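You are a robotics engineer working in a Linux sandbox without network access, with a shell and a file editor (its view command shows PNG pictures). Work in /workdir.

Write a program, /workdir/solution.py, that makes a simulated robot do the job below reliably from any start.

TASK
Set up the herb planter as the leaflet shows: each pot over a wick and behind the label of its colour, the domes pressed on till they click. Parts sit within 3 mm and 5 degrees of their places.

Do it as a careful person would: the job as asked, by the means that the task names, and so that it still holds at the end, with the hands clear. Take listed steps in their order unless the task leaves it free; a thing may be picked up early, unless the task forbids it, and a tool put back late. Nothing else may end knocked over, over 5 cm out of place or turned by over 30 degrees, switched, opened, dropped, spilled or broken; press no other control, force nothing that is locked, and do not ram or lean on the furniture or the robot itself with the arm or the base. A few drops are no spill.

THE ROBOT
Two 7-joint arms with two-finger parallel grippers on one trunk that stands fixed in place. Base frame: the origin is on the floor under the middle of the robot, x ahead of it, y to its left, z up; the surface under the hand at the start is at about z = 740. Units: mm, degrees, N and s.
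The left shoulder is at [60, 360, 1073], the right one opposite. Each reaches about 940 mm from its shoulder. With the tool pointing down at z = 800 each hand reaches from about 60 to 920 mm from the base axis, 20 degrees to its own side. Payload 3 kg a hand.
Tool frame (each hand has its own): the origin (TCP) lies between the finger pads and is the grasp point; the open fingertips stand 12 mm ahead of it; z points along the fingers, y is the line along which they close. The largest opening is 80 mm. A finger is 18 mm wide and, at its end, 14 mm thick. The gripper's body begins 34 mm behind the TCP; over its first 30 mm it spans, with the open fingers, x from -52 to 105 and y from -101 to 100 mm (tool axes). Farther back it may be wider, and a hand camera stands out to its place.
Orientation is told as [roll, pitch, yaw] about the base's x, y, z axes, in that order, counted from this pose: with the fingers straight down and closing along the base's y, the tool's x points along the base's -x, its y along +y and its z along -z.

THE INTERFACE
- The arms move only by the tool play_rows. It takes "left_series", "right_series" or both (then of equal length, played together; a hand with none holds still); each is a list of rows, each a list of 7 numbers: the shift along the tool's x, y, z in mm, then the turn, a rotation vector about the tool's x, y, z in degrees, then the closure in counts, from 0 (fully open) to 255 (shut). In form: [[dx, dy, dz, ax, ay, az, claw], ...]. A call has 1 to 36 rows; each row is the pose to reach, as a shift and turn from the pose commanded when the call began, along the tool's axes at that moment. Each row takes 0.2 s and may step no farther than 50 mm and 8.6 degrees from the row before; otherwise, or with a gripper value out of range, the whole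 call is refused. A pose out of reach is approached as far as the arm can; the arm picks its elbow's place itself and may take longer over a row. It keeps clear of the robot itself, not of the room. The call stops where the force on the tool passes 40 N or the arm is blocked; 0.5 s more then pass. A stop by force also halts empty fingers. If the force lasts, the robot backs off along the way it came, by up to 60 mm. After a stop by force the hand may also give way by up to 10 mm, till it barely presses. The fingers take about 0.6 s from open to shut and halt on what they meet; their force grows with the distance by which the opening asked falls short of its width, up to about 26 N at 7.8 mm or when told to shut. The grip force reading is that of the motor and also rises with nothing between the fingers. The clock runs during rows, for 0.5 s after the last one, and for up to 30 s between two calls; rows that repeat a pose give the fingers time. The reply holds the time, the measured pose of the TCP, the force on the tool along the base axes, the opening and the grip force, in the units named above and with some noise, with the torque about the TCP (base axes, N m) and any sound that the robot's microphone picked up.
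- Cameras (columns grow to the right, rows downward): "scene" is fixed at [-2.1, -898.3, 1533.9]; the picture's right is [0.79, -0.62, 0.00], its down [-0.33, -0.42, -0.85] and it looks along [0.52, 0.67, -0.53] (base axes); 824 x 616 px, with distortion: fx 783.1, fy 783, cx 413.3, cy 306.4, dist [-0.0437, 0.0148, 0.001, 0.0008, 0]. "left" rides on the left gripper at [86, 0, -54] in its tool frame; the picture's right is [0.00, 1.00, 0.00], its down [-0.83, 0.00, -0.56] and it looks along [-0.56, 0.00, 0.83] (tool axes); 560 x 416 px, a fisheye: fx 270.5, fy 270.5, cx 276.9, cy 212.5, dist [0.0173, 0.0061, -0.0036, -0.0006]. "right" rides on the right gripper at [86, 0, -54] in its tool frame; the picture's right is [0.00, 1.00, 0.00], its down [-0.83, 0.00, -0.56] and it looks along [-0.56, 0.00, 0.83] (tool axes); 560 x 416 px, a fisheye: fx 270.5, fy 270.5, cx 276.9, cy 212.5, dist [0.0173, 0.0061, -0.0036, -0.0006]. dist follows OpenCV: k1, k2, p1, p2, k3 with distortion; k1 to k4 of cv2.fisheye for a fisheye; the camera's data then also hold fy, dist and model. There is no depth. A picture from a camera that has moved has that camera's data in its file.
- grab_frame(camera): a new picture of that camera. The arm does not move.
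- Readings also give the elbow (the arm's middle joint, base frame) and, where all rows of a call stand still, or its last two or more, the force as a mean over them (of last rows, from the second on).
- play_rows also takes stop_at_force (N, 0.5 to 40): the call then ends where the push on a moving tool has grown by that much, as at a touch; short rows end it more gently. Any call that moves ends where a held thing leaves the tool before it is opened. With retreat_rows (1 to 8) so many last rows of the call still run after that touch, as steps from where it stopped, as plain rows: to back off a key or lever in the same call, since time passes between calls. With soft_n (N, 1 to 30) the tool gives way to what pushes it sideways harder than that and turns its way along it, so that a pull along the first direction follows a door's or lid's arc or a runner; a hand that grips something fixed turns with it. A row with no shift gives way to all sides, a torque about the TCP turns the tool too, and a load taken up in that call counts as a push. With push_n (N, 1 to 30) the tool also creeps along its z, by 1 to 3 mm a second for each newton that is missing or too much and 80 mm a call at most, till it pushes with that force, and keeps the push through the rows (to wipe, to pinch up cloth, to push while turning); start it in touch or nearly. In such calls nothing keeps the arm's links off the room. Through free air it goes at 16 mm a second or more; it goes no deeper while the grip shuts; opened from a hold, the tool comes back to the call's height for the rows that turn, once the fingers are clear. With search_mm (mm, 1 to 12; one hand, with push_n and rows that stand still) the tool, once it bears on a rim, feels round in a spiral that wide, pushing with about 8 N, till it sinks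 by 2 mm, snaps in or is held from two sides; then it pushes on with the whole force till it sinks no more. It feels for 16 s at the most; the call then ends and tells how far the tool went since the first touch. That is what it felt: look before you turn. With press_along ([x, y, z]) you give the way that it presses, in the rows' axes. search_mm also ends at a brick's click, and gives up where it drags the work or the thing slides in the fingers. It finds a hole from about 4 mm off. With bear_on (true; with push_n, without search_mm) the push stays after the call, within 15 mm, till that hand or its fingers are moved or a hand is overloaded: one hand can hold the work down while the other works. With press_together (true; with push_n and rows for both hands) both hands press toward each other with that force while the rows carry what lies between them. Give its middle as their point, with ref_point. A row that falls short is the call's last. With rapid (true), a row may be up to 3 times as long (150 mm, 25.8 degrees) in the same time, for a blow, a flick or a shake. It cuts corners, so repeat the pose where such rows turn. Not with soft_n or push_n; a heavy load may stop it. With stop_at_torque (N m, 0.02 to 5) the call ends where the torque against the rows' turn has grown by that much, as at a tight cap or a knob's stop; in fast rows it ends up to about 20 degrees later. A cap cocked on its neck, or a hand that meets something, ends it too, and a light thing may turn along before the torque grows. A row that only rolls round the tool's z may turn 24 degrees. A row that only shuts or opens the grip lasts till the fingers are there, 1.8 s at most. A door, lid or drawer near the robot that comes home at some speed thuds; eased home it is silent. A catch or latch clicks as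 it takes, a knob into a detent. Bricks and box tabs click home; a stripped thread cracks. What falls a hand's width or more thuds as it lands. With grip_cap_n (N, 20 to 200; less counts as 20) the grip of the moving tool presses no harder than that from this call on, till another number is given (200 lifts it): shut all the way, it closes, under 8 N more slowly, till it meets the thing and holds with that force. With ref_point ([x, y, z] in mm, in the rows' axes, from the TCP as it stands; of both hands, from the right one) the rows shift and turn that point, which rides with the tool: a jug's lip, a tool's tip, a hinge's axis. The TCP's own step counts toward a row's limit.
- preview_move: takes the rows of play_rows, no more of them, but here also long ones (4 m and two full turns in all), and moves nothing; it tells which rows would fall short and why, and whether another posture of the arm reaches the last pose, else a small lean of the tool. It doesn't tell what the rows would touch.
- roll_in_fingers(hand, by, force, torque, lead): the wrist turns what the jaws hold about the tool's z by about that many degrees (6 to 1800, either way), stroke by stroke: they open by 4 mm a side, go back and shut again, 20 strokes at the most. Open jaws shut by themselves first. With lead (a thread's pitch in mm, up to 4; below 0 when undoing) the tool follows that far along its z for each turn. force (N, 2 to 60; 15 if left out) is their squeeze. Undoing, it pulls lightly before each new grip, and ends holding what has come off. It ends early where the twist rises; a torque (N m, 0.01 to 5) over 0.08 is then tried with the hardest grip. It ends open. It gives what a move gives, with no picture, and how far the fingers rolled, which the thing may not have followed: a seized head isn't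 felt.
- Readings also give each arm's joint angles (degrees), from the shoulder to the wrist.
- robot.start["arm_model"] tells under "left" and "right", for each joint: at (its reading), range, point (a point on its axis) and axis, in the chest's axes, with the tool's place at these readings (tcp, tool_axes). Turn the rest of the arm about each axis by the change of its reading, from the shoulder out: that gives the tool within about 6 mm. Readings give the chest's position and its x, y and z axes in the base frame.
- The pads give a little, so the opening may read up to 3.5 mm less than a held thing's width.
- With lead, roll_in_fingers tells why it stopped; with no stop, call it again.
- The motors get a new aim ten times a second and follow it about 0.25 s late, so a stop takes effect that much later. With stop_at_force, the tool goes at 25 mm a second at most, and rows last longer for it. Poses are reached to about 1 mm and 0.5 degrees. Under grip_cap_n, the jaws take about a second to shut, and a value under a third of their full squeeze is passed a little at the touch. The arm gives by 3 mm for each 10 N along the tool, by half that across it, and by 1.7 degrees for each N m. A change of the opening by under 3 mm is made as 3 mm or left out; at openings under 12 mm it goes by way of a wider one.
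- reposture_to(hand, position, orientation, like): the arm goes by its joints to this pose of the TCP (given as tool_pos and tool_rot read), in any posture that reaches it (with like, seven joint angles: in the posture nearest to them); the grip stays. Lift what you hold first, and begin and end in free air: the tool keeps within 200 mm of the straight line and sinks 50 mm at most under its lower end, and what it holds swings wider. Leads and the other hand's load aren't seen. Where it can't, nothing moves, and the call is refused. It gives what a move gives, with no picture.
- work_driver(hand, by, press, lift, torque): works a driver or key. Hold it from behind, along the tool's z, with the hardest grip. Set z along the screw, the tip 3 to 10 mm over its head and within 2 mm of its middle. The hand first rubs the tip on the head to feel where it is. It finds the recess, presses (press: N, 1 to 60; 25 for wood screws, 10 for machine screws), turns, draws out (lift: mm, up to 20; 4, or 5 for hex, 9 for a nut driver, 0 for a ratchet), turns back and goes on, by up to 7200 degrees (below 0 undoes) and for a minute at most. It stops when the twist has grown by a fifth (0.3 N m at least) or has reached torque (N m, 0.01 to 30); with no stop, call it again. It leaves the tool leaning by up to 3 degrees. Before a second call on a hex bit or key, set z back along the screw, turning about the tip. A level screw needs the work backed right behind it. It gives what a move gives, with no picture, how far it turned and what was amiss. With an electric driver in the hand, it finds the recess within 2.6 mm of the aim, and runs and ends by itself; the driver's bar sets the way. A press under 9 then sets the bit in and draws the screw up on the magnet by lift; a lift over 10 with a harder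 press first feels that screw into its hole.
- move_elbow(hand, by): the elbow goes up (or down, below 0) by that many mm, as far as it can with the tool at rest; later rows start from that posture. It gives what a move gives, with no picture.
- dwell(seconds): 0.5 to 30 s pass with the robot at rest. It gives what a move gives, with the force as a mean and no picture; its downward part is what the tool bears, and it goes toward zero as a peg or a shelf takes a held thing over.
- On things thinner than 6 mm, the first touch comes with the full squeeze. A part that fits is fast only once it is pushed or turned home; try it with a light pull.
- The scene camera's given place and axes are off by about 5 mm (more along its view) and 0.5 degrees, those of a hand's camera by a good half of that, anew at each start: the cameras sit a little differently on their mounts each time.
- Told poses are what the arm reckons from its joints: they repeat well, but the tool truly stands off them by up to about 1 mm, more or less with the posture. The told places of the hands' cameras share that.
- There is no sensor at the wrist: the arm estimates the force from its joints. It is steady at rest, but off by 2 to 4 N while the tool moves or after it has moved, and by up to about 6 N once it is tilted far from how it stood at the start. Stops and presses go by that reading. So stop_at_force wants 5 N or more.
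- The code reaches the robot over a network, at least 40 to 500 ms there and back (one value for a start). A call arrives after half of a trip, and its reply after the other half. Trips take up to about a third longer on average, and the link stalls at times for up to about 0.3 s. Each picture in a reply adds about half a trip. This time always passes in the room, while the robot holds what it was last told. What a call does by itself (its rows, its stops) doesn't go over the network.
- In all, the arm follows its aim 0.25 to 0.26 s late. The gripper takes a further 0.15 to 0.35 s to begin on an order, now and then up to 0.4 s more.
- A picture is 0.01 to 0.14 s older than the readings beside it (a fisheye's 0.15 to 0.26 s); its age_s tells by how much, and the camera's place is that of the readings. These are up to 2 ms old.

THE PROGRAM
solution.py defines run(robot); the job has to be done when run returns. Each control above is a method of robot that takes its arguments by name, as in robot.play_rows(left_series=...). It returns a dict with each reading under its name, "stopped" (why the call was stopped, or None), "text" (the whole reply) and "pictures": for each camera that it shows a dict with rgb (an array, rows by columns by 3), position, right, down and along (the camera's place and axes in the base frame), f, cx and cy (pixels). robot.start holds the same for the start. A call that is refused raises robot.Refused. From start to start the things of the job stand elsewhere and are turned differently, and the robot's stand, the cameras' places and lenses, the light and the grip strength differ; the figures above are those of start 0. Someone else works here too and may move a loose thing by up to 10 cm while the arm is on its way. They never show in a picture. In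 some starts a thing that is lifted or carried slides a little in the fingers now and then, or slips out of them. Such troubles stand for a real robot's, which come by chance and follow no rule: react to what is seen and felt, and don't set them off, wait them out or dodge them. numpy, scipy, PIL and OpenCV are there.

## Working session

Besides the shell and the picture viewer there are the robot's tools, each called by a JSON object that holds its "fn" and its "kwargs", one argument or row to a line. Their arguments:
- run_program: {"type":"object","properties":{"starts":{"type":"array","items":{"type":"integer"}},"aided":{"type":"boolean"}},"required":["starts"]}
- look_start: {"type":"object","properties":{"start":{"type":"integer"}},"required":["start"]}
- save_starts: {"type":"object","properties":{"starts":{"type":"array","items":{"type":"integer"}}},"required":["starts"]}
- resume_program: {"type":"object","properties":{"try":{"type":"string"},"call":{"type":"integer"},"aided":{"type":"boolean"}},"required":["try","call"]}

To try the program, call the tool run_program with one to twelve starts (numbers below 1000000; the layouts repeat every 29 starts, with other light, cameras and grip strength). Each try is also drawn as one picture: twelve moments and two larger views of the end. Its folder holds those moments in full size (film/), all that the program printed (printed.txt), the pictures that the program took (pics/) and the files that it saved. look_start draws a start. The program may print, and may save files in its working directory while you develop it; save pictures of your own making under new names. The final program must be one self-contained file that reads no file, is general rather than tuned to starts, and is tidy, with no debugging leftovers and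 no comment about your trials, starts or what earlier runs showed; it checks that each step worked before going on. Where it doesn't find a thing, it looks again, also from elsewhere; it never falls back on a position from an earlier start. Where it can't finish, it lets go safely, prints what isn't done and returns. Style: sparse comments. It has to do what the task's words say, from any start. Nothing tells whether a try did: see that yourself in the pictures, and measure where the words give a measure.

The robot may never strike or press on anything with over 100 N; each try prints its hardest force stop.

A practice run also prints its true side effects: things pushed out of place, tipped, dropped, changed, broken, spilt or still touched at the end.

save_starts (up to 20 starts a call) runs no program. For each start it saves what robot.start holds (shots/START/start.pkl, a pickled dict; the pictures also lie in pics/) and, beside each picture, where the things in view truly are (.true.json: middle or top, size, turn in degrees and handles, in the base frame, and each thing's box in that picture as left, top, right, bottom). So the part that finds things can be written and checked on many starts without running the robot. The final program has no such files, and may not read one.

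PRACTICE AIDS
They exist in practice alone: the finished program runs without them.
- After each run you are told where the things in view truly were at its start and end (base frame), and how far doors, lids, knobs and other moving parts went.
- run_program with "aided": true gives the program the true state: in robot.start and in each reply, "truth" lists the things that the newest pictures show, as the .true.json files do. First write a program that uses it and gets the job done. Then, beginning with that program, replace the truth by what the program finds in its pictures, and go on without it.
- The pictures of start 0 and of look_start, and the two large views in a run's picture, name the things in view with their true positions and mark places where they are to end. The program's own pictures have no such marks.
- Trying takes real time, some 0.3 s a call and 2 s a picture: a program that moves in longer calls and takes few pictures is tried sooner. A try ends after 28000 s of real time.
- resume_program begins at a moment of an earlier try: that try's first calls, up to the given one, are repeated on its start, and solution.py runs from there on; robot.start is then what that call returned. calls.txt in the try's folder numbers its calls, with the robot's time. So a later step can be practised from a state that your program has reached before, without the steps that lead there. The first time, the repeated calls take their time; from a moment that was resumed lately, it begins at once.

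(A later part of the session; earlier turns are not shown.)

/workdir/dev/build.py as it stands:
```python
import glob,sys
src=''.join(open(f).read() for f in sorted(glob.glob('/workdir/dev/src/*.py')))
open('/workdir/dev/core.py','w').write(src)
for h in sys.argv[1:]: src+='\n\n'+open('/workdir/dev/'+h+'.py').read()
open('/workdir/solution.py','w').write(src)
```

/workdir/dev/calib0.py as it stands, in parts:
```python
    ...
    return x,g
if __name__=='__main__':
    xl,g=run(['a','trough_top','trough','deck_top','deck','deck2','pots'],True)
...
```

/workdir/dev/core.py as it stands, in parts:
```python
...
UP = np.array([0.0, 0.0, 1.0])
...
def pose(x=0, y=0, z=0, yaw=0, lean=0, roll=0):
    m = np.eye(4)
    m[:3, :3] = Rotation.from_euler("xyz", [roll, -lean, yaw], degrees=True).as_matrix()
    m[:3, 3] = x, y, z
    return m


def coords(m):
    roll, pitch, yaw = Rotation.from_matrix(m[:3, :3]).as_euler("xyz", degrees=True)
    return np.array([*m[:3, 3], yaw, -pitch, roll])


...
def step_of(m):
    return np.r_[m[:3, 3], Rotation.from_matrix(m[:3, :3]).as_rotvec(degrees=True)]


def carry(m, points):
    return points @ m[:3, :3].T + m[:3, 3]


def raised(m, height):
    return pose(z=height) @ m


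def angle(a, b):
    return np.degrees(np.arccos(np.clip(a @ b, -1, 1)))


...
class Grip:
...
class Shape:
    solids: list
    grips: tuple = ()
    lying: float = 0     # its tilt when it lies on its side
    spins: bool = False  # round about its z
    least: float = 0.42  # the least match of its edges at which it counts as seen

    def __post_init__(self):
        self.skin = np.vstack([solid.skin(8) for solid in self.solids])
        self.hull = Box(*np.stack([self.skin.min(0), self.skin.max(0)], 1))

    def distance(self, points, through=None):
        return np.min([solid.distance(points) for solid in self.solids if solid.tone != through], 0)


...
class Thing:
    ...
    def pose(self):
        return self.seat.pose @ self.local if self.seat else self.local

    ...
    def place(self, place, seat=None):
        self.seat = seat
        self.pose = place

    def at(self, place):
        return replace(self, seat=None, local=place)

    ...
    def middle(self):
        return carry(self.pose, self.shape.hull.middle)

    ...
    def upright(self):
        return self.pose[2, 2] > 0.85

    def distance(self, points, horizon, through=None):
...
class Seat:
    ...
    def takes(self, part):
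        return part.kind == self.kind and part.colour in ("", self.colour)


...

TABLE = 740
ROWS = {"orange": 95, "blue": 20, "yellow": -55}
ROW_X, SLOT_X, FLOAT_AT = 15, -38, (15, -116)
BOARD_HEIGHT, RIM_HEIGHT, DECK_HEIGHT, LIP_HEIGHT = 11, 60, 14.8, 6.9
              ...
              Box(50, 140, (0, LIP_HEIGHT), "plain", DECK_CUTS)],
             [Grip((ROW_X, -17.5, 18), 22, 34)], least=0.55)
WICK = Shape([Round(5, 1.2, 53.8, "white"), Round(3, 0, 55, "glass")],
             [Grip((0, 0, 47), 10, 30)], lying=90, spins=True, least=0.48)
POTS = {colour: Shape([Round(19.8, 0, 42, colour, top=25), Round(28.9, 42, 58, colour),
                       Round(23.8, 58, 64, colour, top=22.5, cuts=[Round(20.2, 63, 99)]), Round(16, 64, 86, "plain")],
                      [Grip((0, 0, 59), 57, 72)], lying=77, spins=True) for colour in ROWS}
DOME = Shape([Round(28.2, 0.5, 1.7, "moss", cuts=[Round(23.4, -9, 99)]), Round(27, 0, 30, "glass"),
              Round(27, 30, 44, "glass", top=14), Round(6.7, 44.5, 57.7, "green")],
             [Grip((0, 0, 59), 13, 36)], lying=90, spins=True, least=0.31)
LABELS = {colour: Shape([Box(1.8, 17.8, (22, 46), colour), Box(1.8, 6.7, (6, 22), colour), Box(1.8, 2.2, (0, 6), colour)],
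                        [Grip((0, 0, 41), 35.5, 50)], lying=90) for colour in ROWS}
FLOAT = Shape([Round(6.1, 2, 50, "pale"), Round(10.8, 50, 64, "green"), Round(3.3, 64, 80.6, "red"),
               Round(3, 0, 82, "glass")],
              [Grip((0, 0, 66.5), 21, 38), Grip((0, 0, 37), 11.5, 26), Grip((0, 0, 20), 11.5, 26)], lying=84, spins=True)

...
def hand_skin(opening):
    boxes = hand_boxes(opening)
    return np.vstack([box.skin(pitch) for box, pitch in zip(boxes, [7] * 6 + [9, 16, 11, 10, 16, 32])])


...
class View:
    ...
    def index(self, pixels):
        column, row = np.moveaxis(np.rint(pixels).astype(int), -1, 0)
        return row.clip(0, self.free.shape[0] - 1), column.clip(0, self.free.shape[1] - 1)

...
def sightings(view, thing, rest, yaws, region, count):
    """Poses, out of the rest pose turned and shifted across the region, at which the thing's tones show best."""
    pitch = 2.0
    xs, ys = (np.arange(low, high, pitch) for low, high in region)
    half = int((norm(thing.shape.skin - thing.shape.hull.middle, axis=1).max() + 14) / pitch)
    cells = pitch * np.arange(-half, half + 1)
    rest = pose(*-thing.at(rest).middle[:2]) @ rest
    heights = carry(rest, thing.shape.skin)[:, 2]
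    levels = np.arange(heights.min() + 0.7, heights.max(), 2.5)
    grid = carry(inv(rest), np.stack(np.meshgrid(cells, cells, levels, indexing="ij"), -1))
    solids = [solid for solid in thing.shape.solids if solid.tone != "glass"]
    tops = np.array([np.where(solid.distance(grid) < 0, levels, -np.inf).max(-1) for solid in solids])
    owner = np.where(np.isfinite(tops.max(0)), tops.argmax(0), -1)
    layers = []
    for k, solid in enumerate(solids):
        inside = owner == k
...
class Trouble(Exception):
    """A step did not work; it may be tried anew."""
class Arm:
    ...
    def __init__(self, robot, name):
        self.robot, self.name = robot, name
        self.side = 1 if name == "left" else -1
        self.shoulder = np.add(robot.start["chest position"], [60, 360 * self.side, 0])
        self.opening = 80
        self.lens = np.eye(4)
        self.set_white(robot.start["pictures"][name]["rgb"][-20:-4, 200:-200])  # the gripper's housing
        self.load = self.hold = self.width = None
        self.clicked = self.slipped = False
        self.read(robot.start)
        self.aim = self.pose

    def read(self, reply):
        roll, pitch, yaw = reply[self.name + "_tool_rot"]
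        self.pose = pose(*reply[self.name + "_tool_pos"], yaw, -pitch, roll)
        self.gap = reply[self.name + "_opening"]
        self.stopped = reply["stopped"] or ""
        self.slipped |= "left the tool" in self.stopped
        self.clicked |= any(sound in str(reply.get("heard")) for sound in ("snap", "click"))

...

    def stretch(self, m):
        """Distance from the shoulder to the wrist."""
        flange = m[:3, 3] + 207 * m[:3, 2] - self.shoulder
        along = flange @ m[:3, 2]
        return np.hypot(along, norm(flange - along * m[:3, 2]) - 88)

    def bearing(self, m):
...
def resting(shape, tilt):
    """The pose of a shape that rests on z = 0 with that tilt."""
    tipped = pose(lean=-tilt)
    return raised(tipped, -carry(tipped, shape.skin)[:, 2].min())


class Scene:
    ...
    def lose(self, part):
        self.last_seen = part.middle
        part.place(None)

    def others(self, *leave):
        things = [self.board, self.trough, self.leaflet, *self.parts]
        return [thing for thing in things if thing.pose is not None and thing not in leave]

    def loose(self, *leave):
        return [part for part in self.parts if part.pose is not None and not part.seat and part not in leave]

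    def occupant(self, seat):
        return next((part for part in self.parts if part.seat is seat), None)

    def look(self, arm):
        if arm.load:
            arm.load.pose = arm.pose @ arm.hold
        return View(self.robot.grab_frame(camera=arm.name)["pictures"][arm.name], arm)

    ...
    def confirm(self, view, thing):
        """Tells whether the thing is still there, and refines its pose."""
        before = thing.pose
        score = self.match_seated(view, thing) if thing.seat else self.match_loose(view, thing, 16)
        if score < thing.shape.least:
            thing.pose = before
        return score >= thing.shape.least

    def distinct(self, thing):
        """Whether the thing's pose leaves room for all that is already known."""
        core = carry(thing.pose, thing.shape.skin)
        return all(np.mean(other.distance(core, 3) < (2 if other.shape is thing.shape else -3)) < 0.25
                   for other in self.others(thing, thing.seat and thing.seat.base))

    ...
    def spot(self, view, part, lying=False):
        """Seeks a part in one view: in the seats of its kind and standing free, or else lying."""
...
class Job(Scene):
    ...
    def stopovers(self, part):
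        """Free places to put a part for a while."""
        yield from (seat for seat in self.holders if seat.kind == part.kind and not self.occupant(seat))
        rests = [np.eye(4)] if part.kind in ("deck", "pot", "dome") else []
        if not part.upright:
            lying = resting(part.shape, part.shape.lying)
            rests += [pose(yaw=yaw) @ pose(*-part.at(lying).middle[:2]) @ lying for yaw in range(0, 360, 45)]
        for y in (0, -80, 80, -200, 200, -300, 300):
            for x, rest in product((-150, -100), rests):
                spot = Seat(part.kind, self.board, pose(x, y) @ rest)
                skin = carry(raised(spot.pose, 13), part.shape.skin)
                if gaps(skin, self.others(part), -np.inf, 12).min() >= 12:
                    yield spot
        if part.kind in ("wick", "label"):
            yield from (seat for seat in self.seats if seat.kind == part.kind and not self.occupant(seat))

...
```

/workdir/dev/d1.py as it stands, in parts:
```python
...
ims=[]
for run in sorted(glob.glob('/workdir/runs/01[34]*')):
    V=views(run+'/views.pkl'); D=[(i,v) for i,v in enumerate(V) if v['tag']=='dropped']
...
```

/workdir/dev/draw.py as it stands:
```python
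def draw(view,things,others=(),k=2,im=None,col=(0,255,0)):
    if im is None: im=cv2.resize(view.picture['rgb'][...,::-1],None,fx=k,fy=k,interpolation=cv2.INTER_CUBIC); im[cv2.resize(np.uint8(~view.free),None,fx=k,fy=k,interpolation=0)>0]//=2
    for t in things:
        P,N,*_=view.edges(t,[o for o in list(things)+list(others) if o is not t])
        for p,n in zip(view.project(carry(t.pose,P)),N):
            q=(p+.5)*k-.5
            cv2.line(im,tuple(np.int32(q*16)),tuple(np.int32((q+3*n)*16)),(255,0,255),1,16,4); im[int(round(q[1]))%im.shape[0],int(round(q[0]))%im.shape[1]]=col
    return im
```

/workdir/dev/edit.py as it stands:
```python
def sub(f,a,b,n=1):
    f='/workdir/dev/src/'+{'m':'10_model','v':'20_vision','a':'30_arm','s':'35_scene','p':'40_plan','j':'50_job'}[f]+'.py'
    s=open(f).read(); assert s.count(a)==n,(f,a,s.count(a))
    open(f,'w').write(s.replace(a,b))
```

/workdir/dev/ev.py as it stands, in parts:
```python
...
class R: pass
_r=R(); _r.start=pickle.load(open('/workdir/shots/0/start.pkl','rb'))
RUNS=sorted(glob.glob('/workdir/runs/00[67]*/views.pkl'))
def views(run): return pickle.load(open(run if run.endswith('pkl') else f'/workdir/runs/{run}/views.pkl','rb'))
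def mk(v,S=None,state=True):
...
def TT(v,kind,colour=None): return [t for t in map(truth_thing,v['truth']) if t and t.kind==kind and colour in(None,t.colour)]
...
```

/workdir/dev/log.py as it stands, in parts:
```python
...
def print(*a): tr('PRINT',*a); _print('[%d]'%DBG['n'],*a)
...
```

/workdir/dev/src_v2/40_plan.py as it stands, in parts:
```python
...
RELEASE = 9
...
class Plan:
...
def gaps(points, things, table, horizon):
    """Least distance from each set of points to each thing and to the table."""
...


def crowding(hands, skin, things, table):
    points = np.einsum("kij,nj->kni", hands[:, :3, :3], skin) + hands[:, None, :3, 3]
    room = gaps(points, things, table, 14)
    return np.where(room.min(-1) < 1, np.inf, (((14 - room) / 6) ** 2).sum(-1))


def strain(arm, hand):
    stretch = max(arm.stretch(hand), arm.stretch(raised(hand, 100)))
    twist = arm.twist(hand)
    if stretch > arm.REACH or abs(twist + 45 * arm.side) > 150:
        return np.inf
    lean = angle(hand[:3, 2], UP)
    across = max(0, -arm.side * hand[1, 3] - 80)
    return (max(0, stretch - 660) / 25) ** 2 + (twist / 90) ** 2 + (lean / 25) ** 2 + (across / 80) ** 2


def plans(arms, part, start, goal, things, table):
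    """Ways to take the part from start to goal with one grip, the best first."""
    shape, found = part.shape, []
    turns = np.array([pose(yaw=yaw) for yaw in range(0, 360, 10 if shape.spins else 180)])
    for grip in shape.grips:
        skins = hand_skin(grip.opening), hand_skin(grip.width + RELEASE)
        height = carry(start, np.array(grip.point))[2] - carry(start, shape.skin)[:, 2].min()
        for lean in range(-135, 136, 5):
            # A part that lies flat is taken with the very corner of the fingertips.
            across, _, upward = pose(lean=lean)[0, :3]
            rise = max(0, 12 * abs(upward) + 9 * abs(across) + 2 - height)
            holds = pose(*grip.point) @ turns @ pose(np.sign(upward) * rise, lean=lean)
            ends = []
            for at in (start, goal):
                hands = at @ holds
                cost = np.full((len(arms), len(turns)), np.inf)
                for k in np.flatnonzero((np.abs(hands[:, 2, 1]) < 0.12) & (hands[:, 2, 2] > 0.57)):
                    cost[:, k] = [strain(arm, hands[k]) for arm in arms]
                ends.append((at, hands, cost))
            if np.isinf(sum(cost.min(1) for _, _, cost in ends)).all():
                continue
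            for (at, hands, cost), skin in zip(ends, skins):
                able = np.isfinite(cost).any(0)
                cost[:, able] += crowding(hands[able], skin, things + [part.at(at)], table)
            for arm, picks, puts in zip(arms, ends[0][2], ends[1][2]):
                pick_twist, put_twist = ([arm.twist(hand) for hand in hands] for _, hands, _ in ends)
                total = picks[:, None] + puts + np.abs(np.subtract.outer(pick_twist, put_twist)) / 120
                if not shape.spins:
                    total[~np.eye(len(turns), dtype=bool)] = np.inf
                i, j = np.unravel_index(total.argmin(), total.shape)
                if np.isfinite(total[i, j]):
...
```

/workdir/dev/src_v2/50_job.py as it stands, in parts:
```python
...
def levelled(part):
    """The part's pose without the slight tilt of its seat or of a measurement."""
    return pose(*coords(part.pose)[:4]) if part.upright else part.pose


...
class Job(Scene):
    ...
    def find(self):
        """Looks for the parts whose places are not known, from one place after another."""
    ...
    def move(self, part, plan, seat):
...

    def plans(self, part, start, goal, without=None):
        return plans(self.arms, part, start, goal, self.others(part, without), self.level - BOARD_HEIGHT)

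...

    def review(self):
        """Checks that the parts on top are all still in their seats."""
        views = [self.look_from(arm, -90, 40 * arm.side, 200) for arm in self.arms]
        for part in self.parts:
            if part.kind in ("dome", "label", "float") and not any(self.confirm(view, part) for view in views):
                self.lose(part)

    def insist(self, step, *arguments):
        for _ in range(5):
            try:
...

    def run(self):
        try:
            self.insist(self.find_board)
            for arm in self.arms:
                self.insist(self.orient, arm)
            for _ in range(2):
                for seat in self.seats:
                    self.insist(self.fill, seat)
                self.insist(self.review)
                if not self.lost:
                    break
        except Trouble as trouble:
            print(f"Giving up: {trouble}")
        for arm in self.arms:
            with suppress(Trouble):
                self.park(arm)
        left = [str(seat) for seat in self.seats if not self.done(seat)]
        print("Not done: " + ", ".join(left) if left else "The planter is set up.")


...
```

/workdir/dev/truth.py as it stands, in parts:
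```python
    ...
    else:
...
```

```bash
cd /workdir/dev; cat > /tmp/e.py <<'E'
import sys; sys.path.insert(0,'/workdir/dev')
from edit import sub
sub('s','''for other in self.others(thing, thing.seat and thing.seat.base))''','''for other in self.others(thing, self.board, thing.seat and thing.seat.base))''')
sub('m','''    grips: tuple = ()
    lying: float = 0     # its tilt when it lies on its side
    spins: bool = False  # round about its z
    least: float = 0.42  # the least match of its edges at which it counts as seen
''','''    grips: tuple = ()        # the preferred one first
    tilts: tuple = ()        # how it may lie after a fall, the steadiest way first
    spins: bool = False      # round about its z
    twin: np.ndarray = None  # a turn that leaves it as it was
    least: float = 0.42      # the least match of its edges at which it counts as seen
''')
sub('m','''[Grip((ROW_X, -17.5, 18), 22, 34)], least=0.55)''','''[Grip((ROW_X, y, 18), 22, 34) for y in (-17.5, 57.5)], tilts=(35, 50), least=0.55)''')
sub('m','''[Grip((0, 0, 47), 10, 30)], lying=90, spins=True, least=0.48)''','''[Grip((0, 0, z), 10, 30) for z in (47, 34)], (90, 68), True, pose(z=55, lean=180), least=0.48)''')
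sub('m','''[Grip((0, 0, 59), 57, 72)], lying=77, spins=True) for colour in ROWS}''','''[Grip((0, 0, 59), 57, 72), Grip((0, 0, 50), 57, 72), Grip((0, 0, 22), 46, 60)], (78,), True)
        for colour in ROWS}''')
sub('m','''[Grip((0, 0, 59), 13, 36)], lying=90, spins=True, least=0.31)''','''[Grip((0, 0, 59), 13, 36), Grip((0, 0, 20), 53, 68)], (133, 90), True, least=0.31)''')
sub('m','''[Grip((0, 0, 41), 35.5, 50)], lying=90) for colour in ROWS}''','''[Grip((0, 0, 41), 35.5, 50), Grip((0, 0, 34), 35.5, 50), Grip((0, 0, 9), 13.5, 28)],
                        (90, 60, 120), twin=pose(yaw=180)) for colour in ROWS}''')
sub('m','''Grip((0, 0, 20), 11.5, 26)], lying=84, spins=True)''','''Grip((0, 0, 20), 11.5, 26)], (84,), True)''')
sub('m','''        return self.pose[2, 2] > 0.85
''','''        return self.pose[2, 2] > 0.995
''')
sub('a','''    def stretch(self, m):
        """Distance from the shoulder to the wrist."""
        flange = m[:3, 3] + 207 * m[:3, 2] - self.shoulder
        along = flange @ m[:3, 2]
        return np.hypot(along, norm(flange - along * m[:3, 2]) - 88)
''','''    def wrist(self, m):
        flange = m[:3, 3] + 207 * m[:3, 2]
        inward = (self.shoulder - flange) @ m[:3, :2] @ m[:3, :2].T
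        return flange + 88 * inward / norm(inward)

    def stretch(self, m):
        return norm(self.wrist(m) - self.shoulder)
''')
s=open('/workdir/dev/src/40_plan.py').read()
i=s.index('def crowding')
s=s[:i]+'''def strain(arm, hand):
    stretch = max(arm.stretch(hand), arm.stretch(raised(hand, 100)))
    twist = arm.twist(hand)
    if stretch > arm.REACH or abs(twist + 45 * arm.side) > 150:
        return np.inf
    lean = angle(hand[:3, 2], UP)
    across = max(0, -arm.side * hand[1, 3] - 80)
    misses = sum(norm(step_of(inv(missed) @ hand)) < 15 for missed in arm.misses)
    return ((max(0, stretch - 660) / 25) ** 2 + (twist / 90) ** 2 + (lean / 25) ** 2 + (across / 80) ** 2
            + 10 * misses)


def efforts(arms, hands, skin, things, table):
    """How hard each pose of the hand is for each arm, by its reach and by what is in the way."""
    cost = np.array([[strain(arm, hand) for hand in hands] for arm in arms])
    able = np.isfinite(cost).any(0)
    if able.any():
        room = gaps(np.array([carry(hand, skin) for hand in hands[able]]), things, table, 14)
        cost[:, able] += np.where(room.min(-1) < 1, np.inf, (((14 - room) / 6) ** 2).sum(-1))
        wrists = np.array([[[arm.wrist(hand)] for hand in hands] for arm in arms])
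        cost[gaps(wrists, things, table, 70).min(-1) < 70] = np.inf
    return cost


def plans(arms, part, start, goal, things, table):
    """Ways to take the part from start to goal with one grip, the best first."""
    shape, found = part.shape, []
    fallen = not part.at(start).upright
    turns = np.array([pose(yaw=yaw) for yaw in range(0, 360, 10 if shape.spins else 180)])
    twins = [np.eye(4), shape.twin] if fallen and shape.twin is not None else [np.eye(4)]
    foot = carry(start, shape.skin)[:, 2].min()
    for twin, (rank, grip) in product(twins, enumerate(shape.grips)):
        grip = replace(grip, opening=grip.width + RELEASE + 2) if fallen else grip
        skins = hand_skin(grip.opening), hand_skin(grip.width + RELEASE)
        height = carry(start @ twin, np.array(grip.point))[2] - foot
        for lean in range(-180, 180, 5):
            # A part that lies flat is taken with the very corner of the fingertips.
            across, _, upward = pose(lean=lean)[0, :3]
            rise = max(0, 12 * abs(upward) + 9 * abs(across) + 2 - height) * fallen
            holds = pose(*grip.point) @ turns @ pose(np.sign(upward) * rise, lean=lean)
            ends = start @ twin @ holds, goal @ holds
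            level = [np.flatnonzero((np.abs(hands[:, 2, 1]) < (0.12 if shape.spins else 0.35)) & (hands[:, 2, 2] > 0.42))
                     for hands in ends]
            if not all(map(len, level)):
                continue
            picks = efforts(arms, ends[0][level[0]], skins[0], things + [part.at(start)], table)
            if np.isinf(picks).all():
                continue
            puts = efforts(arms, ends[1][level[1]], skins[1], things + [part.at(goal)], table)
            for arm, pick, put in zip(arms, picks, puts):
                twists = ([arm.twist(hand) for hand in hands[able]] for hands, able in zip(ends, level))
                total = pick[:, None] + put + np.abs(np.subtract.outer(*twists)) / 120 + 5 * rank
                if not shape.spins:
                    total[np.not_equal.outer(*level)] = np.inf
                i, j = np.unravel_index(total.argmin(), total.shape)
                if np.isfinite(total[i, j]):
                    hand = twin @ holds[level[0][i]]
                    found.append(Plan(total[i, j], arm, grip, hand, ends[1][level[1][j]] @ inv(hand)))
        if found and min(plan.cost for plan in found) < 5 * rank + 15:
            break
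    return sorted(found, key=lambda plan: plan.cost)
'''
open('/workdir/dev/src/40_plan.py','w').write(s)
sub('a','''        self.clicked = self.slipped = False
''','''        self.clicked = self.slipped = False
        self.misses = []  # poses at which a step went wrong
''')
sub('j','''            lying = resting(part.shape, part.shape.lying)''','''            lying = resting(part.shape, part.shape.tilts[0])''')
E
python3 /tmp/e.py; python3 build.py; (python3 tplan.py 0 2 6 19 &  python3 tplan.py 25 28 10 21; wait)
```

```text
0 18s worst 18 deck r cost 18 lean 10; blue pot l cost 13 lean 30; dome l cost 16 lean 15; yellow label r cost 15 lean 15
25 25s worst 22 deck l cost 18 lean -0; yellow label r cost 15 lean 15; float r cost 22 lean 55
2 18s worst 26 deck r cost 18 lean 10; blue pot l cost 13 lean 30; dome r cost 22 lean -60; yellow label r cost 15 lean 15; float r cost 26 lean -55
28 21s worst 21 deck r cost 15 lean -0; yellow label r cost 15 lean 15; float r cost 21 lean 55
10 20s worst 23 deck l cost 23 lean -10; dome r cost 22 lean -60; float via [-60.0, -320.0, 0.0, 0.0, -0.0] r c3; orange label r cost 16 lean 30; blue label r cost 15 lean 15; yellow label r cost 15 lean 15
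21 17s worst 19 deck r cost 19 lean -0; yellow label r cost 15 lean 15
6 108s worst 15 deck r cost 15 lean -0; yellow label r cost 15 lean 15; NO PLAN float
19 28s worst 24 deck r cost 15 lean -0; yellow label r cost 15 lean 15; float via [-121.0, -29.0, 6.0, 135.0, -84.0] r c24; float r cost 24 lean 80; float r cost 21 lean -60
```

```bash
cd /workdir/dev; mkdir -p /tmp/v2; cat src_v2/*.py > /tmp/v2/core.py; sed "s#sys.path.insert(0,'/workdir/dev')#sys.path.insert(0,'/tmp/v2')#" ev.py > /tmp/v2/ev.py; cp tplan.py /tmp/v2/; (cd /tmp/v2; python3 tplan.py > /tmp/p2.txt &  cd /workdir/dev; timeout 570 python3 tplan.py 1 3 4 5 7 8 9 11 12 13 14 15 16 17 18 20 22 23 24 26 27 > /tmp/p3.txt; wait); cut -c1-250 /tmp/p2.txt | sed 's/; yellow label r cost 15 lean 15//'; echo;  cut -c1-250 /tmp/p3.txt | sed 's/; yellow label r cost 15 lean 15//'
```

```text
Still running in the background as job /tmp/bash_jobs.1000/f71ab742fca3 (pid 5033).
```

```bash
cat /tmp/bash_jobs.1000/f71ab742fca3/stdout; tail -3 /tmp/bash_jobs.1000/f71ab742fca3/stderr
```

```text
0 13s worst 18 deck r cost 18 lean 10; blue pot l cost 13 lean 30; dome l cost 16 lean 15
1 20s worst 15 deck l cost 15 lean -0; orange label r cost 12 lean 20
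2 26s worst 20 deck r cost 18 lean 10; blue pot l cost 13 lean 30; dome via [-150.0, 0.0, 0.0, 0.0, -0.0] r c6; float via [-121.0, -29.0, 6.0, 135.0, -84.0] r c14; float r cost 14 lean -70; float r cost 20 lean 55
3 24s worst 15 deck r cost 15 lean -0; orange label r cost 14 lean -5
4 24s worst 16 deck r cost 15 lean -0; orange label r cost 15 lean 10; blue label r cost 14 lean 15; yellow label r cost 16 lean 15
5 27s worst 15 deck r cost 15 lean -0
6 190s worst 15 deck r cost 15 lean -0; NO PLAN float
7 23s worst 15 deck l cost 15 lean -0
8 19s worst 16 deck r cost 16 lean -0
9 23s worst 15 deck l cost 15 lean -0; orange label r cost 13 lean 20
10 21s worst 23 deck l cost 23 lean -10; dome via [-150.0, 0.0, 0.0, 0.0, -0.0] r c6; float via [-60.0, -320.0, 0.0, 0.0, -0.0] r c3; orange label r cost 16 lean 30; blue label r cost 15 lean 15
11 27s worst 15 deck r cost 15 lean -0
12 19s worst 15 deck r cost 14 lean -0; orange label r cost 14 lean 10
13 18s worst 20 deck r cost 20 lean 15; yellow pot l cost 13 lean 30; dome via [-150.0, 0.0, 0.0, 0.0, -0.0] r c6; orange label r cost 14 lean 20
14 26s worst 16 deck l cost 15 lean -0; orange label r cost 16 lean -0; blue label r cost 16 lean -0
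15 18s worst 16 deck r cost 16 lean -0
16 23s worst 16 deck l cost 15 lean -0; orange label r cost 16 lean 25
17 27s worst 15 deck r cost 15 lean -0
18 27s worst 15 deck r cost 15 lean -0
19 35s worst 20 deck r cost 15 lean -0; float via [-121.0, -29.0, 6.0, 135.0, -84.0] r c18; float r cost 18 lean 80; float r cost 20 lean -55
20 19s worst 15 deck r cost 15 lean -0; blue label r cost 13 lean 10
21 18s worst 19 deck r cost 19 lean -0
22 27s worst 15 deck l cost 15 lean -0
23 23s worst 15 deck r cost 15 lean -0
24 23s worst 19 deck l cost 19 lean -0
25 22s worst 21 deck l cost 18 lean -0; float r cost 21 lean 55
26 25s worst 15 deck r cost 15 lean -0
27 27s worst 15 deck r cost 15 lean -0
28 21s worst 20 deck r cost 15 lean -0; float r cost 20 lean 55

1 18s worst 15 deck l cost 15 lean -0; orange label r cost 12 lean 20
3 21s worst 15 deck r cost 15 lean -0; orange label r cost 14 lean -5
4 21s worst 16 deck r cost 15 lean -0; orange label r cost 15 lean 10; blue label r cost 14 lean 15; yellow label r cost 16 lean 15
5 22s worst 15 deck r cost 15 lean -0
7 21s worst 15 deck l cost 15 lean -0
8 19s worst 16 deck r cost 16 lean -0
9 23s worst 15 deck l cost 15 lean -0; orange label r cost 13 lean 20
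11 28s worst 15 deck r cost 15 lean -0
12 18s worst 15 deck r cost 14 lean -0; orange label r cost 14 lean 10
13 18s worst 21 deck r cost 20 lean 15; yellow pot l cost 13 lean 30; dome r cost 21 lean 30; orange label r cost 14 lean 20
14 24s worst 16 deck l cost 15 lean -0; orange label r cost 16 lean -0; blue label r cost 16 lean -0
15 17s worst 16 deck r cost 16 lean -0
16 19s worst 16 deck l cost 15 lean -0; orange label r cost 16 lean 25
17 23s worst 15 deck r cost 15 lean -0
18 21s worst 15 deck r cost 15 lean -0
20 17s worst 15 deck r cost 15 lean -0; blue label r cost 13 lean 10
22 24s worst 15 deck l cost 15 lean -0
23 20s worst 15 deck r cost 15 lean -0
24 20s worst 19 deck l cost 19 lean -0
26 21s worst 15 deck r cost 15 lean -0
27 23s worst 15 deck r cost 15 lean -0
```

```bash
cd /workdir/dev; cat > /tmp/e.py <<'E'
import sys; sys.path.insert(0,'/workdir/dev')
from edit import sub
sub('p','''    for twin, (rank, grip) in product(twins, enumerate(shape.grips)):
        grip = replace(grip, opening=grip.width + RELEASE + 2) if fallen else grip
''','''    grips = [replace(grip, opening=grip.width + RELEASE + 2) for grip in shape.grips] if fallen else shape.grips[:1]
    askew, steep = 0.12 if shape.spins else 0.35, 0.42 if fallen else 0.57
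    for (rank, grip), twin in product(enumerate(grips), twins):
''')
sub('p','''            level = [np.flatnonzero((np.abs(hands[:, 2, 1]) < (0.12 if shape.spins else 0.35)) & (hands[:, 2, 2] > 0.42))
                     for hands in ends]
''','''            level = [np.flatnonzero((np.abs(hands[:, 2, 1]) < askew) & (hands[:, 2, 2] > steep)) for hands in ends]
''')
sub('p','''        if found and min(plan.cost for plan in found) < 5 * rank + 15:
            break
''','')
sub('p','''+ 5 * rank''','''+ 2 * rank''')
sub('m','''    twin: np.ndarray = None ''','''    stands: float = None     # the tilt up to which it comes to stand when let go
    twin: np.ndarray = None ''')
sub('m','''tilts=(35, 50), least=0.55)''','''(35, 50), stands=0, least=0.55)''')
sub('m','''(90, 68), True, pose(z=55, lean=180), least=0.48)''','''(90, 68), True, twin=pose(z=55, lean=180), least=0.48)''')
sub('m','''(78,), True)''','''(78,), True, 18)''')
sub('m','''(133, 90), True, least=0.31)''','''(133, 90), True, 35, least=0.31)''')
s=open('/workdir/dev/src/50_job.py').read()
i=s.index('    def plans(self'); j=s.index('    def review')
s=s[:i]+'''    def plans(self, part, start, goal, *without):
        return plans(self.arms, part, start, goal, self.others(part, *without), self.level - BOARD_HEIGHT)[:1]

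    def stopovers(self, part):
        """Free places to put a part for a while, each with the pose in which it will stay there."""
        def vacant(seats):
            return [(seat, seat.pose) for seat in seats if seat.kind == part.kind and not self.occupant(seat)]

        yield from vacant(self.holders)
        shape, tilts = part.shape, []
        if shape.stands is not None:
            tilts += [(0, 0)] + [(shape.stands, 0)] * (not part.upright and shape.stands > 0)
        if not part.upright and part is not self.deck:
            tilts.append((shape.tilts[0], shape.tilts[0]))
        for tilt, final in tilts:
            rest, count = resting(shape, tilt), 0
            for y, x in product((0, -80, 80, -200, 200, -300, 300), (-150, -100)):
                spots = [Seat(part.kind, self.board, pose(x, y, 0, yaw) @ rest) for yaw in range(0, 360, 45 if tilt else 360)]
                skins = np.array([carry(raised(spot.pose, 13), shape.skin) for spot in spots])
                if count < 4 and gaps(skins, self.others(part), -np.inf, 12).min() >= 12:
                    count += 1
                    yield from ((spot, spot.pose @ inv(rest) @ resting(shape, final)) for spot in spots)
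        if part.kind in ("wick", "label"):
            yield from vacant(self.seats)

    def detours(self, part, seat):
        """Moves to a stopover from which the part can reach the seat, or at least stands."""
        start = levelled(part)
        if self.plans(part, start, start):
            for stop, final in self.stopovers(part):
                for plan in self.plans(part, start, stop.pose):
                    if self.plans(part, final, seat.pose) or part.at(final).upright and not part.upright:
                        yield part, plan, stop

    def clearances(self, part):
        """Moves that take a neighbour out of the way of the hand."""
        near = sorted(self.loose(part), key=lambda other: norm(other.middle - part.middle))[:3]
        for group in [[other] for other in near] + [near]:
            if self.plans(part, levelled(part), levelled(part), *group):
                for other, stop in ((other, stop) for other in group for stop, _ in self.stopovers(other)):
                    if norm(stop.pose[:3, 3] - other.middle) > 50 and norm(stop.pose[:3, 3] - part.middle) > 90:
                        yield from ((other, plan, stop) for plan in self.plans(other, levelled(other), stop.pose))

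    def candidates(self, seat):
        parts = [part for part in self.others() if seat.takes(part) and not self.done(part.seat)]
        return [part for part in parts if part.seat is seat] or parts

    def moves(self, seats):
        """Moves towards filling the seats: straight there, else by a stopover, else a neighbour aside."""
        for seat in seats:
            direct = [(part, plan, seat) for part in self.candidates(seat)
                      for plan in self.plans(part, levelled(part), seat.pose)]
            yield from sorted(direct, key=lambda move: move[1].cost)
        pairs = [(part, seat) for seat in seats for part in self.candidates(seat)]
        for part, seat in pairs:
            yield from self.detours(part, seat)
        for part in dict(pairs):
            yield from self.clearances(part)

    def done(self, seat):
        return seat in self.pressed and self.occupant(seat) is not None

    def fill(self, kind):
        """Does one step of the leaflet."""
        for _ in range(10):
            self.find()
            seats = [seat for seat in self.seats if seat.kind == kind and not self.done(seat)]
            if not seats:
                return
            part, plan, target = next(self.moves(seats), (None, None, None))
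            if not part:
                for part in {part for seat in seats for part in self.candidates(seat)}:
                    self.lose(part)
                raise Trouble(f"no {kind} can be brought to its place")
            self.move(part, plan, target)
            if target in seats and target.takes(part):
                self.pressed.add(target)
            if not self.confirm(self.look(plan.arm), part):
                self.lose(part)
        raise Trouble(f"a {kind} does not stay in its place")

'''+s[j:]
s=s.replace('''                for seat in self.seats:
                    self.insist(self.fill, seat)
''','''                for kind in STEPS:
                    self.insist(self.fill, kind)
''')
open('/workdir/dev/src/50_job.py','w').write(s)
sub('m','''TABLE = 740
''','''STEPS = "wick", "deck", "pot", "dome", "label", "float"
TABLE = 740
''')
sub('s','''    """The pose of a shape that rests on z = 0 with that tilt."""
    tipped = pose(lean=-tilt)
    return raised(tipped, -carry(tipped, shape.skin)[:, 2].min())
''','''    """The pose of a shape that rests with that tilt on z = 0, its middle over the origin."""
    tipped = pose(lean=-tilt)
    return pose(*-carry(tipped, shape.hull.middle)[:2], -carry(tipped, shape.skin)[:, 2].min()) @ tipped
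''')
sub('v','''    rest = pose(*-thing.at(rest).middle[:2]) @ rest
''','')
sub('j','''    """The part's pose without the slight tilt of its seat or of a measurement."""
''','''    """The part's pose without the slight tilt of its seat or of a measurement."""
''')
E
python3 /tmp/e.py; python3 build.py; cat > tplan.py <<'E'
from ev import *
import sys
def truth_of(n):
    tr=json.load(open(glob.glob(f'/workdir/shots/{n}/pics/*scene*.true.json')[0])); tr=tr if isinstance(tr,list) else tr[[k for k in tr if isinstance(tr[k],list)][0]]
    return [t for t in map(truth_thing,tr) if t]
def setup(n):
    r=R(); r.start=pickle.load(open(f'/workdir/shots/{n}/start.pkl','rb')); S=Job(r); TS=truth_of(n)
    T=[t for t in TS if t.kind=='trough'][0].pose.copy(); T[2,3]=751; S.board.pose=T; S.trough.pose=T; S.leaflet.pose=T@(pose(162,22,-11,-9.5,-27) if n==6 else pose(135,0,-11,lean=-27))
    for p in S.parts:
        c=[t for t in TS if t.kind==p.kind and t.colour==p.colour]
        if not c: print(n,'missing',p); continue
        t=c[0]; TS.remove(t); m=t.pose
        if t.upright and p.kind not in('wick','label'): m=pose(*m[:2,3],751-11*(t.middle[2]-t.shape.hull.middle[2]<746),coords(m)[3])
        seat=next((s for s in S.holders if s.kind==p.kind and norm(s.pose[:2,3]-m[:2,3])<4),None)
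        p.place(seat.pose if seat else m,seat)
    return S
def simulate(S,n,kinds=STEPS,loud=12):
    out=[]; worst=0; t0=time.time()
    for kind in kinds:
        for _ in range(10):
            seats=[s for s in S.seats if s.kind==kind and not S.done(s)]
            if not seats: break
            part,plan,target=next(S.moves(seats),(None,None,None))
            if not part: out.append(f'NO PLAN {kind}'); break
            l0=coords(levelled(part)@plan.hand)[4]; l1=coords(plan.goal@plan.hand)[4]; up=part.upright
            part.place(target.pose if target.depth else plan.goal,target if target.depth else None); worst=max(worst,plan.cost)
            if part.pose[2,2]>.7: part.pose=pose(*part.pose[:2,3],part.pose[2,3] if target.depth else 751,coords(part.pose)[3] if not part.shape.spins else 0)
            d=f'{part} {plan.arm.name[0]} c{plan.cost:.0f} z{plan.grip.point[2]} {l0:.0f}/{l1:.0f}'
            if target in seats and target.takes(part):
                S.pressed.add(target)
                if plan.cost>loud or not up: out.append(d)
            else: out.append(d+f' via {coords(target.offset)[:5].round().tolist()}')
    print(n,'%.0fs'%(time.time()-t0),'; '.join(out),flush=True)
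if __name__=='__main__':
    for n in map(int,sys.argv[1:]) if sys.argv[1:] else range(29): simulate(setup(n),n,loud=20)
E
cat > tfall.py <<'E'
from tplan import *
C=[]
for run in sorted(glob.glob('/workdir/runs/01[34]*'))[:-1]:
    V=views(run+'/views.pkl'); D=[(i,v) for i,v in enumerate(V) if v['tag']=='dropped']; seen=[]
    for (i,a),(j,b) in zip(D[::2],D[1::2]):
        S,_=mk(a); part=S.parts[a['part']]
        c=[t for t in TT(b,part.kind,part.colour) if not any(norm(t.middle-m)<8 for m in seen) and not any(p.pose is not None and norm(p.middle-t.middle)<8 for p in S.parts if p.kind==part.kind)]
        seen+=[t.middle for t in c]
        for t in c: C.append((int(run.split('start')[1]),j,t))
def case(n,j,t):
    S=setup(n%29)
    for s in S.seats:
        if STEPS.index(s.kind)<STEPS.index(t.kind):
            p=S.candidates(s)[0]; p.place(s.pose,s); S.pressed.add(s)
    c=[p for p in S.parts if p.kind==t.kind and p.colour==t.colour]; p=min(c,key=lambda p:norm(p.middle-t.middle))
    for s in S.seats:
        if s.kind==t.kind and s.colour!=(t.colour or 'orange'):
            q=[q for q in S.candidates(s) if q is not p][0]
            if t.kind in('wick','dome') or [x.colour for x in S.seats if x.kind==t.kind].index(s.colour)<[x.colour for x in S.seats if x.kind==t.kind].index(t.colour): q.place(s.pose,s); S.pressed.add(s)
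    p.place(t.pose); return S,p
if __name__=='__main__':
    k=int(sys.argv[1])
    for n,j,t in [c for c in C if not c[2].upright or c[2].middle[2]>830][k::2]:
        S,p=case(n,j,t); simulate(S,'%d v%d %s %s:'%(n,j,t,(t.middle-S.board.pose[:3,3]).round().tolist()+coords(t.pose)[3:5].round().tolist()),[t.kind],loud=30)
E
(timeout 560 python3 tfall.py 0 > /tmp/f0 2>&1 & timeout 560 python3 tfall.py 1 > /tmp/f1 2>&1; wait); sort /tmp/f0 /tmp/f1 | sed 's/\.0//g'
```

```text
        ~~~~^^^^^^^
      ~~~~~~~~~~~~~~~~~~~~~~~~~~~~~~~~~~~~~~~~~~^^^
    S,p=case(n,j,t); simulate(S,'%d v%d %s %s:'%(n,j,t,(t.middle-S.board.pose[:3,3]).round().tolist()+coords(t.pose)[3:5].round().tolist()),[t.kind],loud=30)
    q=[q for q in S.candidates(s) if q is not p][0]
  File "/workdir/dev/tfall.py", line 18, in case
  File "/workdir/dev/tfall.py", line 24, in <module>
  S,p=case(n,j,t); simulate(S,'%d v%d %s %s:'%(n,j,t,(t.middle-S.board.pose[:3,3]).round().tolist()+coords(t.pose)[3:5].round().tolist()),[t.kind],loud=30)
/workdir/dev/tfall.py:24: UserWarning: Gimbal lock detected. Setting third angle to zero since it is not possible to uniquely determine all angles.
30 v13 wick [-40, 241, 5, 0, -90]: 11s blue pot l c6 z59 5/5 via [-100, -200, 0, 0, -0]; orange pot l c13 z59 20/20 via [-100, -300, 0, 0, -0]; wick l c14 z47 -5/-5 via [-169, 281, 5, 0, -90]; wick l c18 z47 -50/40
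30 v21 wick [3, 115, 11, 0, -90]: 2s NO PLAN wick
30 v38 blue pot [-58, 309, 28, -91, -78]: 2s blue pot l c18 z59 -53/25
32 v21 wick [43, 166, 5, 0, -90]: 1s NO PLAN wick
32 v42 blue pot [-7, 198, 28, 65, -79]: 1s blue pot l c21 z59 -49/30
36 v13 wick [-36, 11, 11, 0, -90]: 2s NO PLAN wick
36 v17 wick [25, -10, 20, 83, -70]: 1s NO PLAN wick
36 v21 wick [20, 176, 14, -67, -68]: 1s NO PLAN wick
36 v35 yellow pot [-12, -7, 111, -14, -0]: 3s 
36 v45 orange pot [-4, 185, 28, -34, -78]: 4s orange pot l c20 z22 27/27 via [-192, 0, 19, 0, -78]; orange pot l c16 z59 -18/60
37 v20 wick [46, 239, 15, 80, -67]: 0s wick l c22 z34 -32/35
37 v41 blue pot [110, 95, 17, -89, -78]: 1s NO PLAN pot
37 v46 orange pot [2, 177, 28, -3, -78]: 1s NO PLAN pot
40 v40 dome [-44, 186, 24, -153, -47]: 1s NO PLAN dome
40 v54 orange label [8, -236, 2, 0, -90]: 3s NO PLAN label
40 v58 blue label [-13, -67, 86, 0, -90]: 2s NO PLAN label
41 v55 dome [-73, -237, 24, -157, -49]: 6s NO PLAN dome
41 v60 orange label [-35, 117, 86, 0, -90]: 0s orange label l c19 z41 30/-60
41 v64 blue label [-23, -175, 2, 0, -90]: 2s NO PLAN label
43 v44 dome [-102, -175, 24, 27, -47]: 3s dome l c20 z20 -58/40 via [-167, 0, 16, 0, -35]
43 v50 orange label [13, -102, 70, 0, -90]: 2s NO PLAN label
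<sys>:0: UserWarning: Gimbal lock detected. Setting third angle to zero since it is not possible to uniquely determine all angles.
<sys>:0: UserWarning: Gimbal lock detected. Setting third angle to zero since it is not possible to uniquely determine all angles.
IndexError: list index out of range
Traceback (most recent call last):
```

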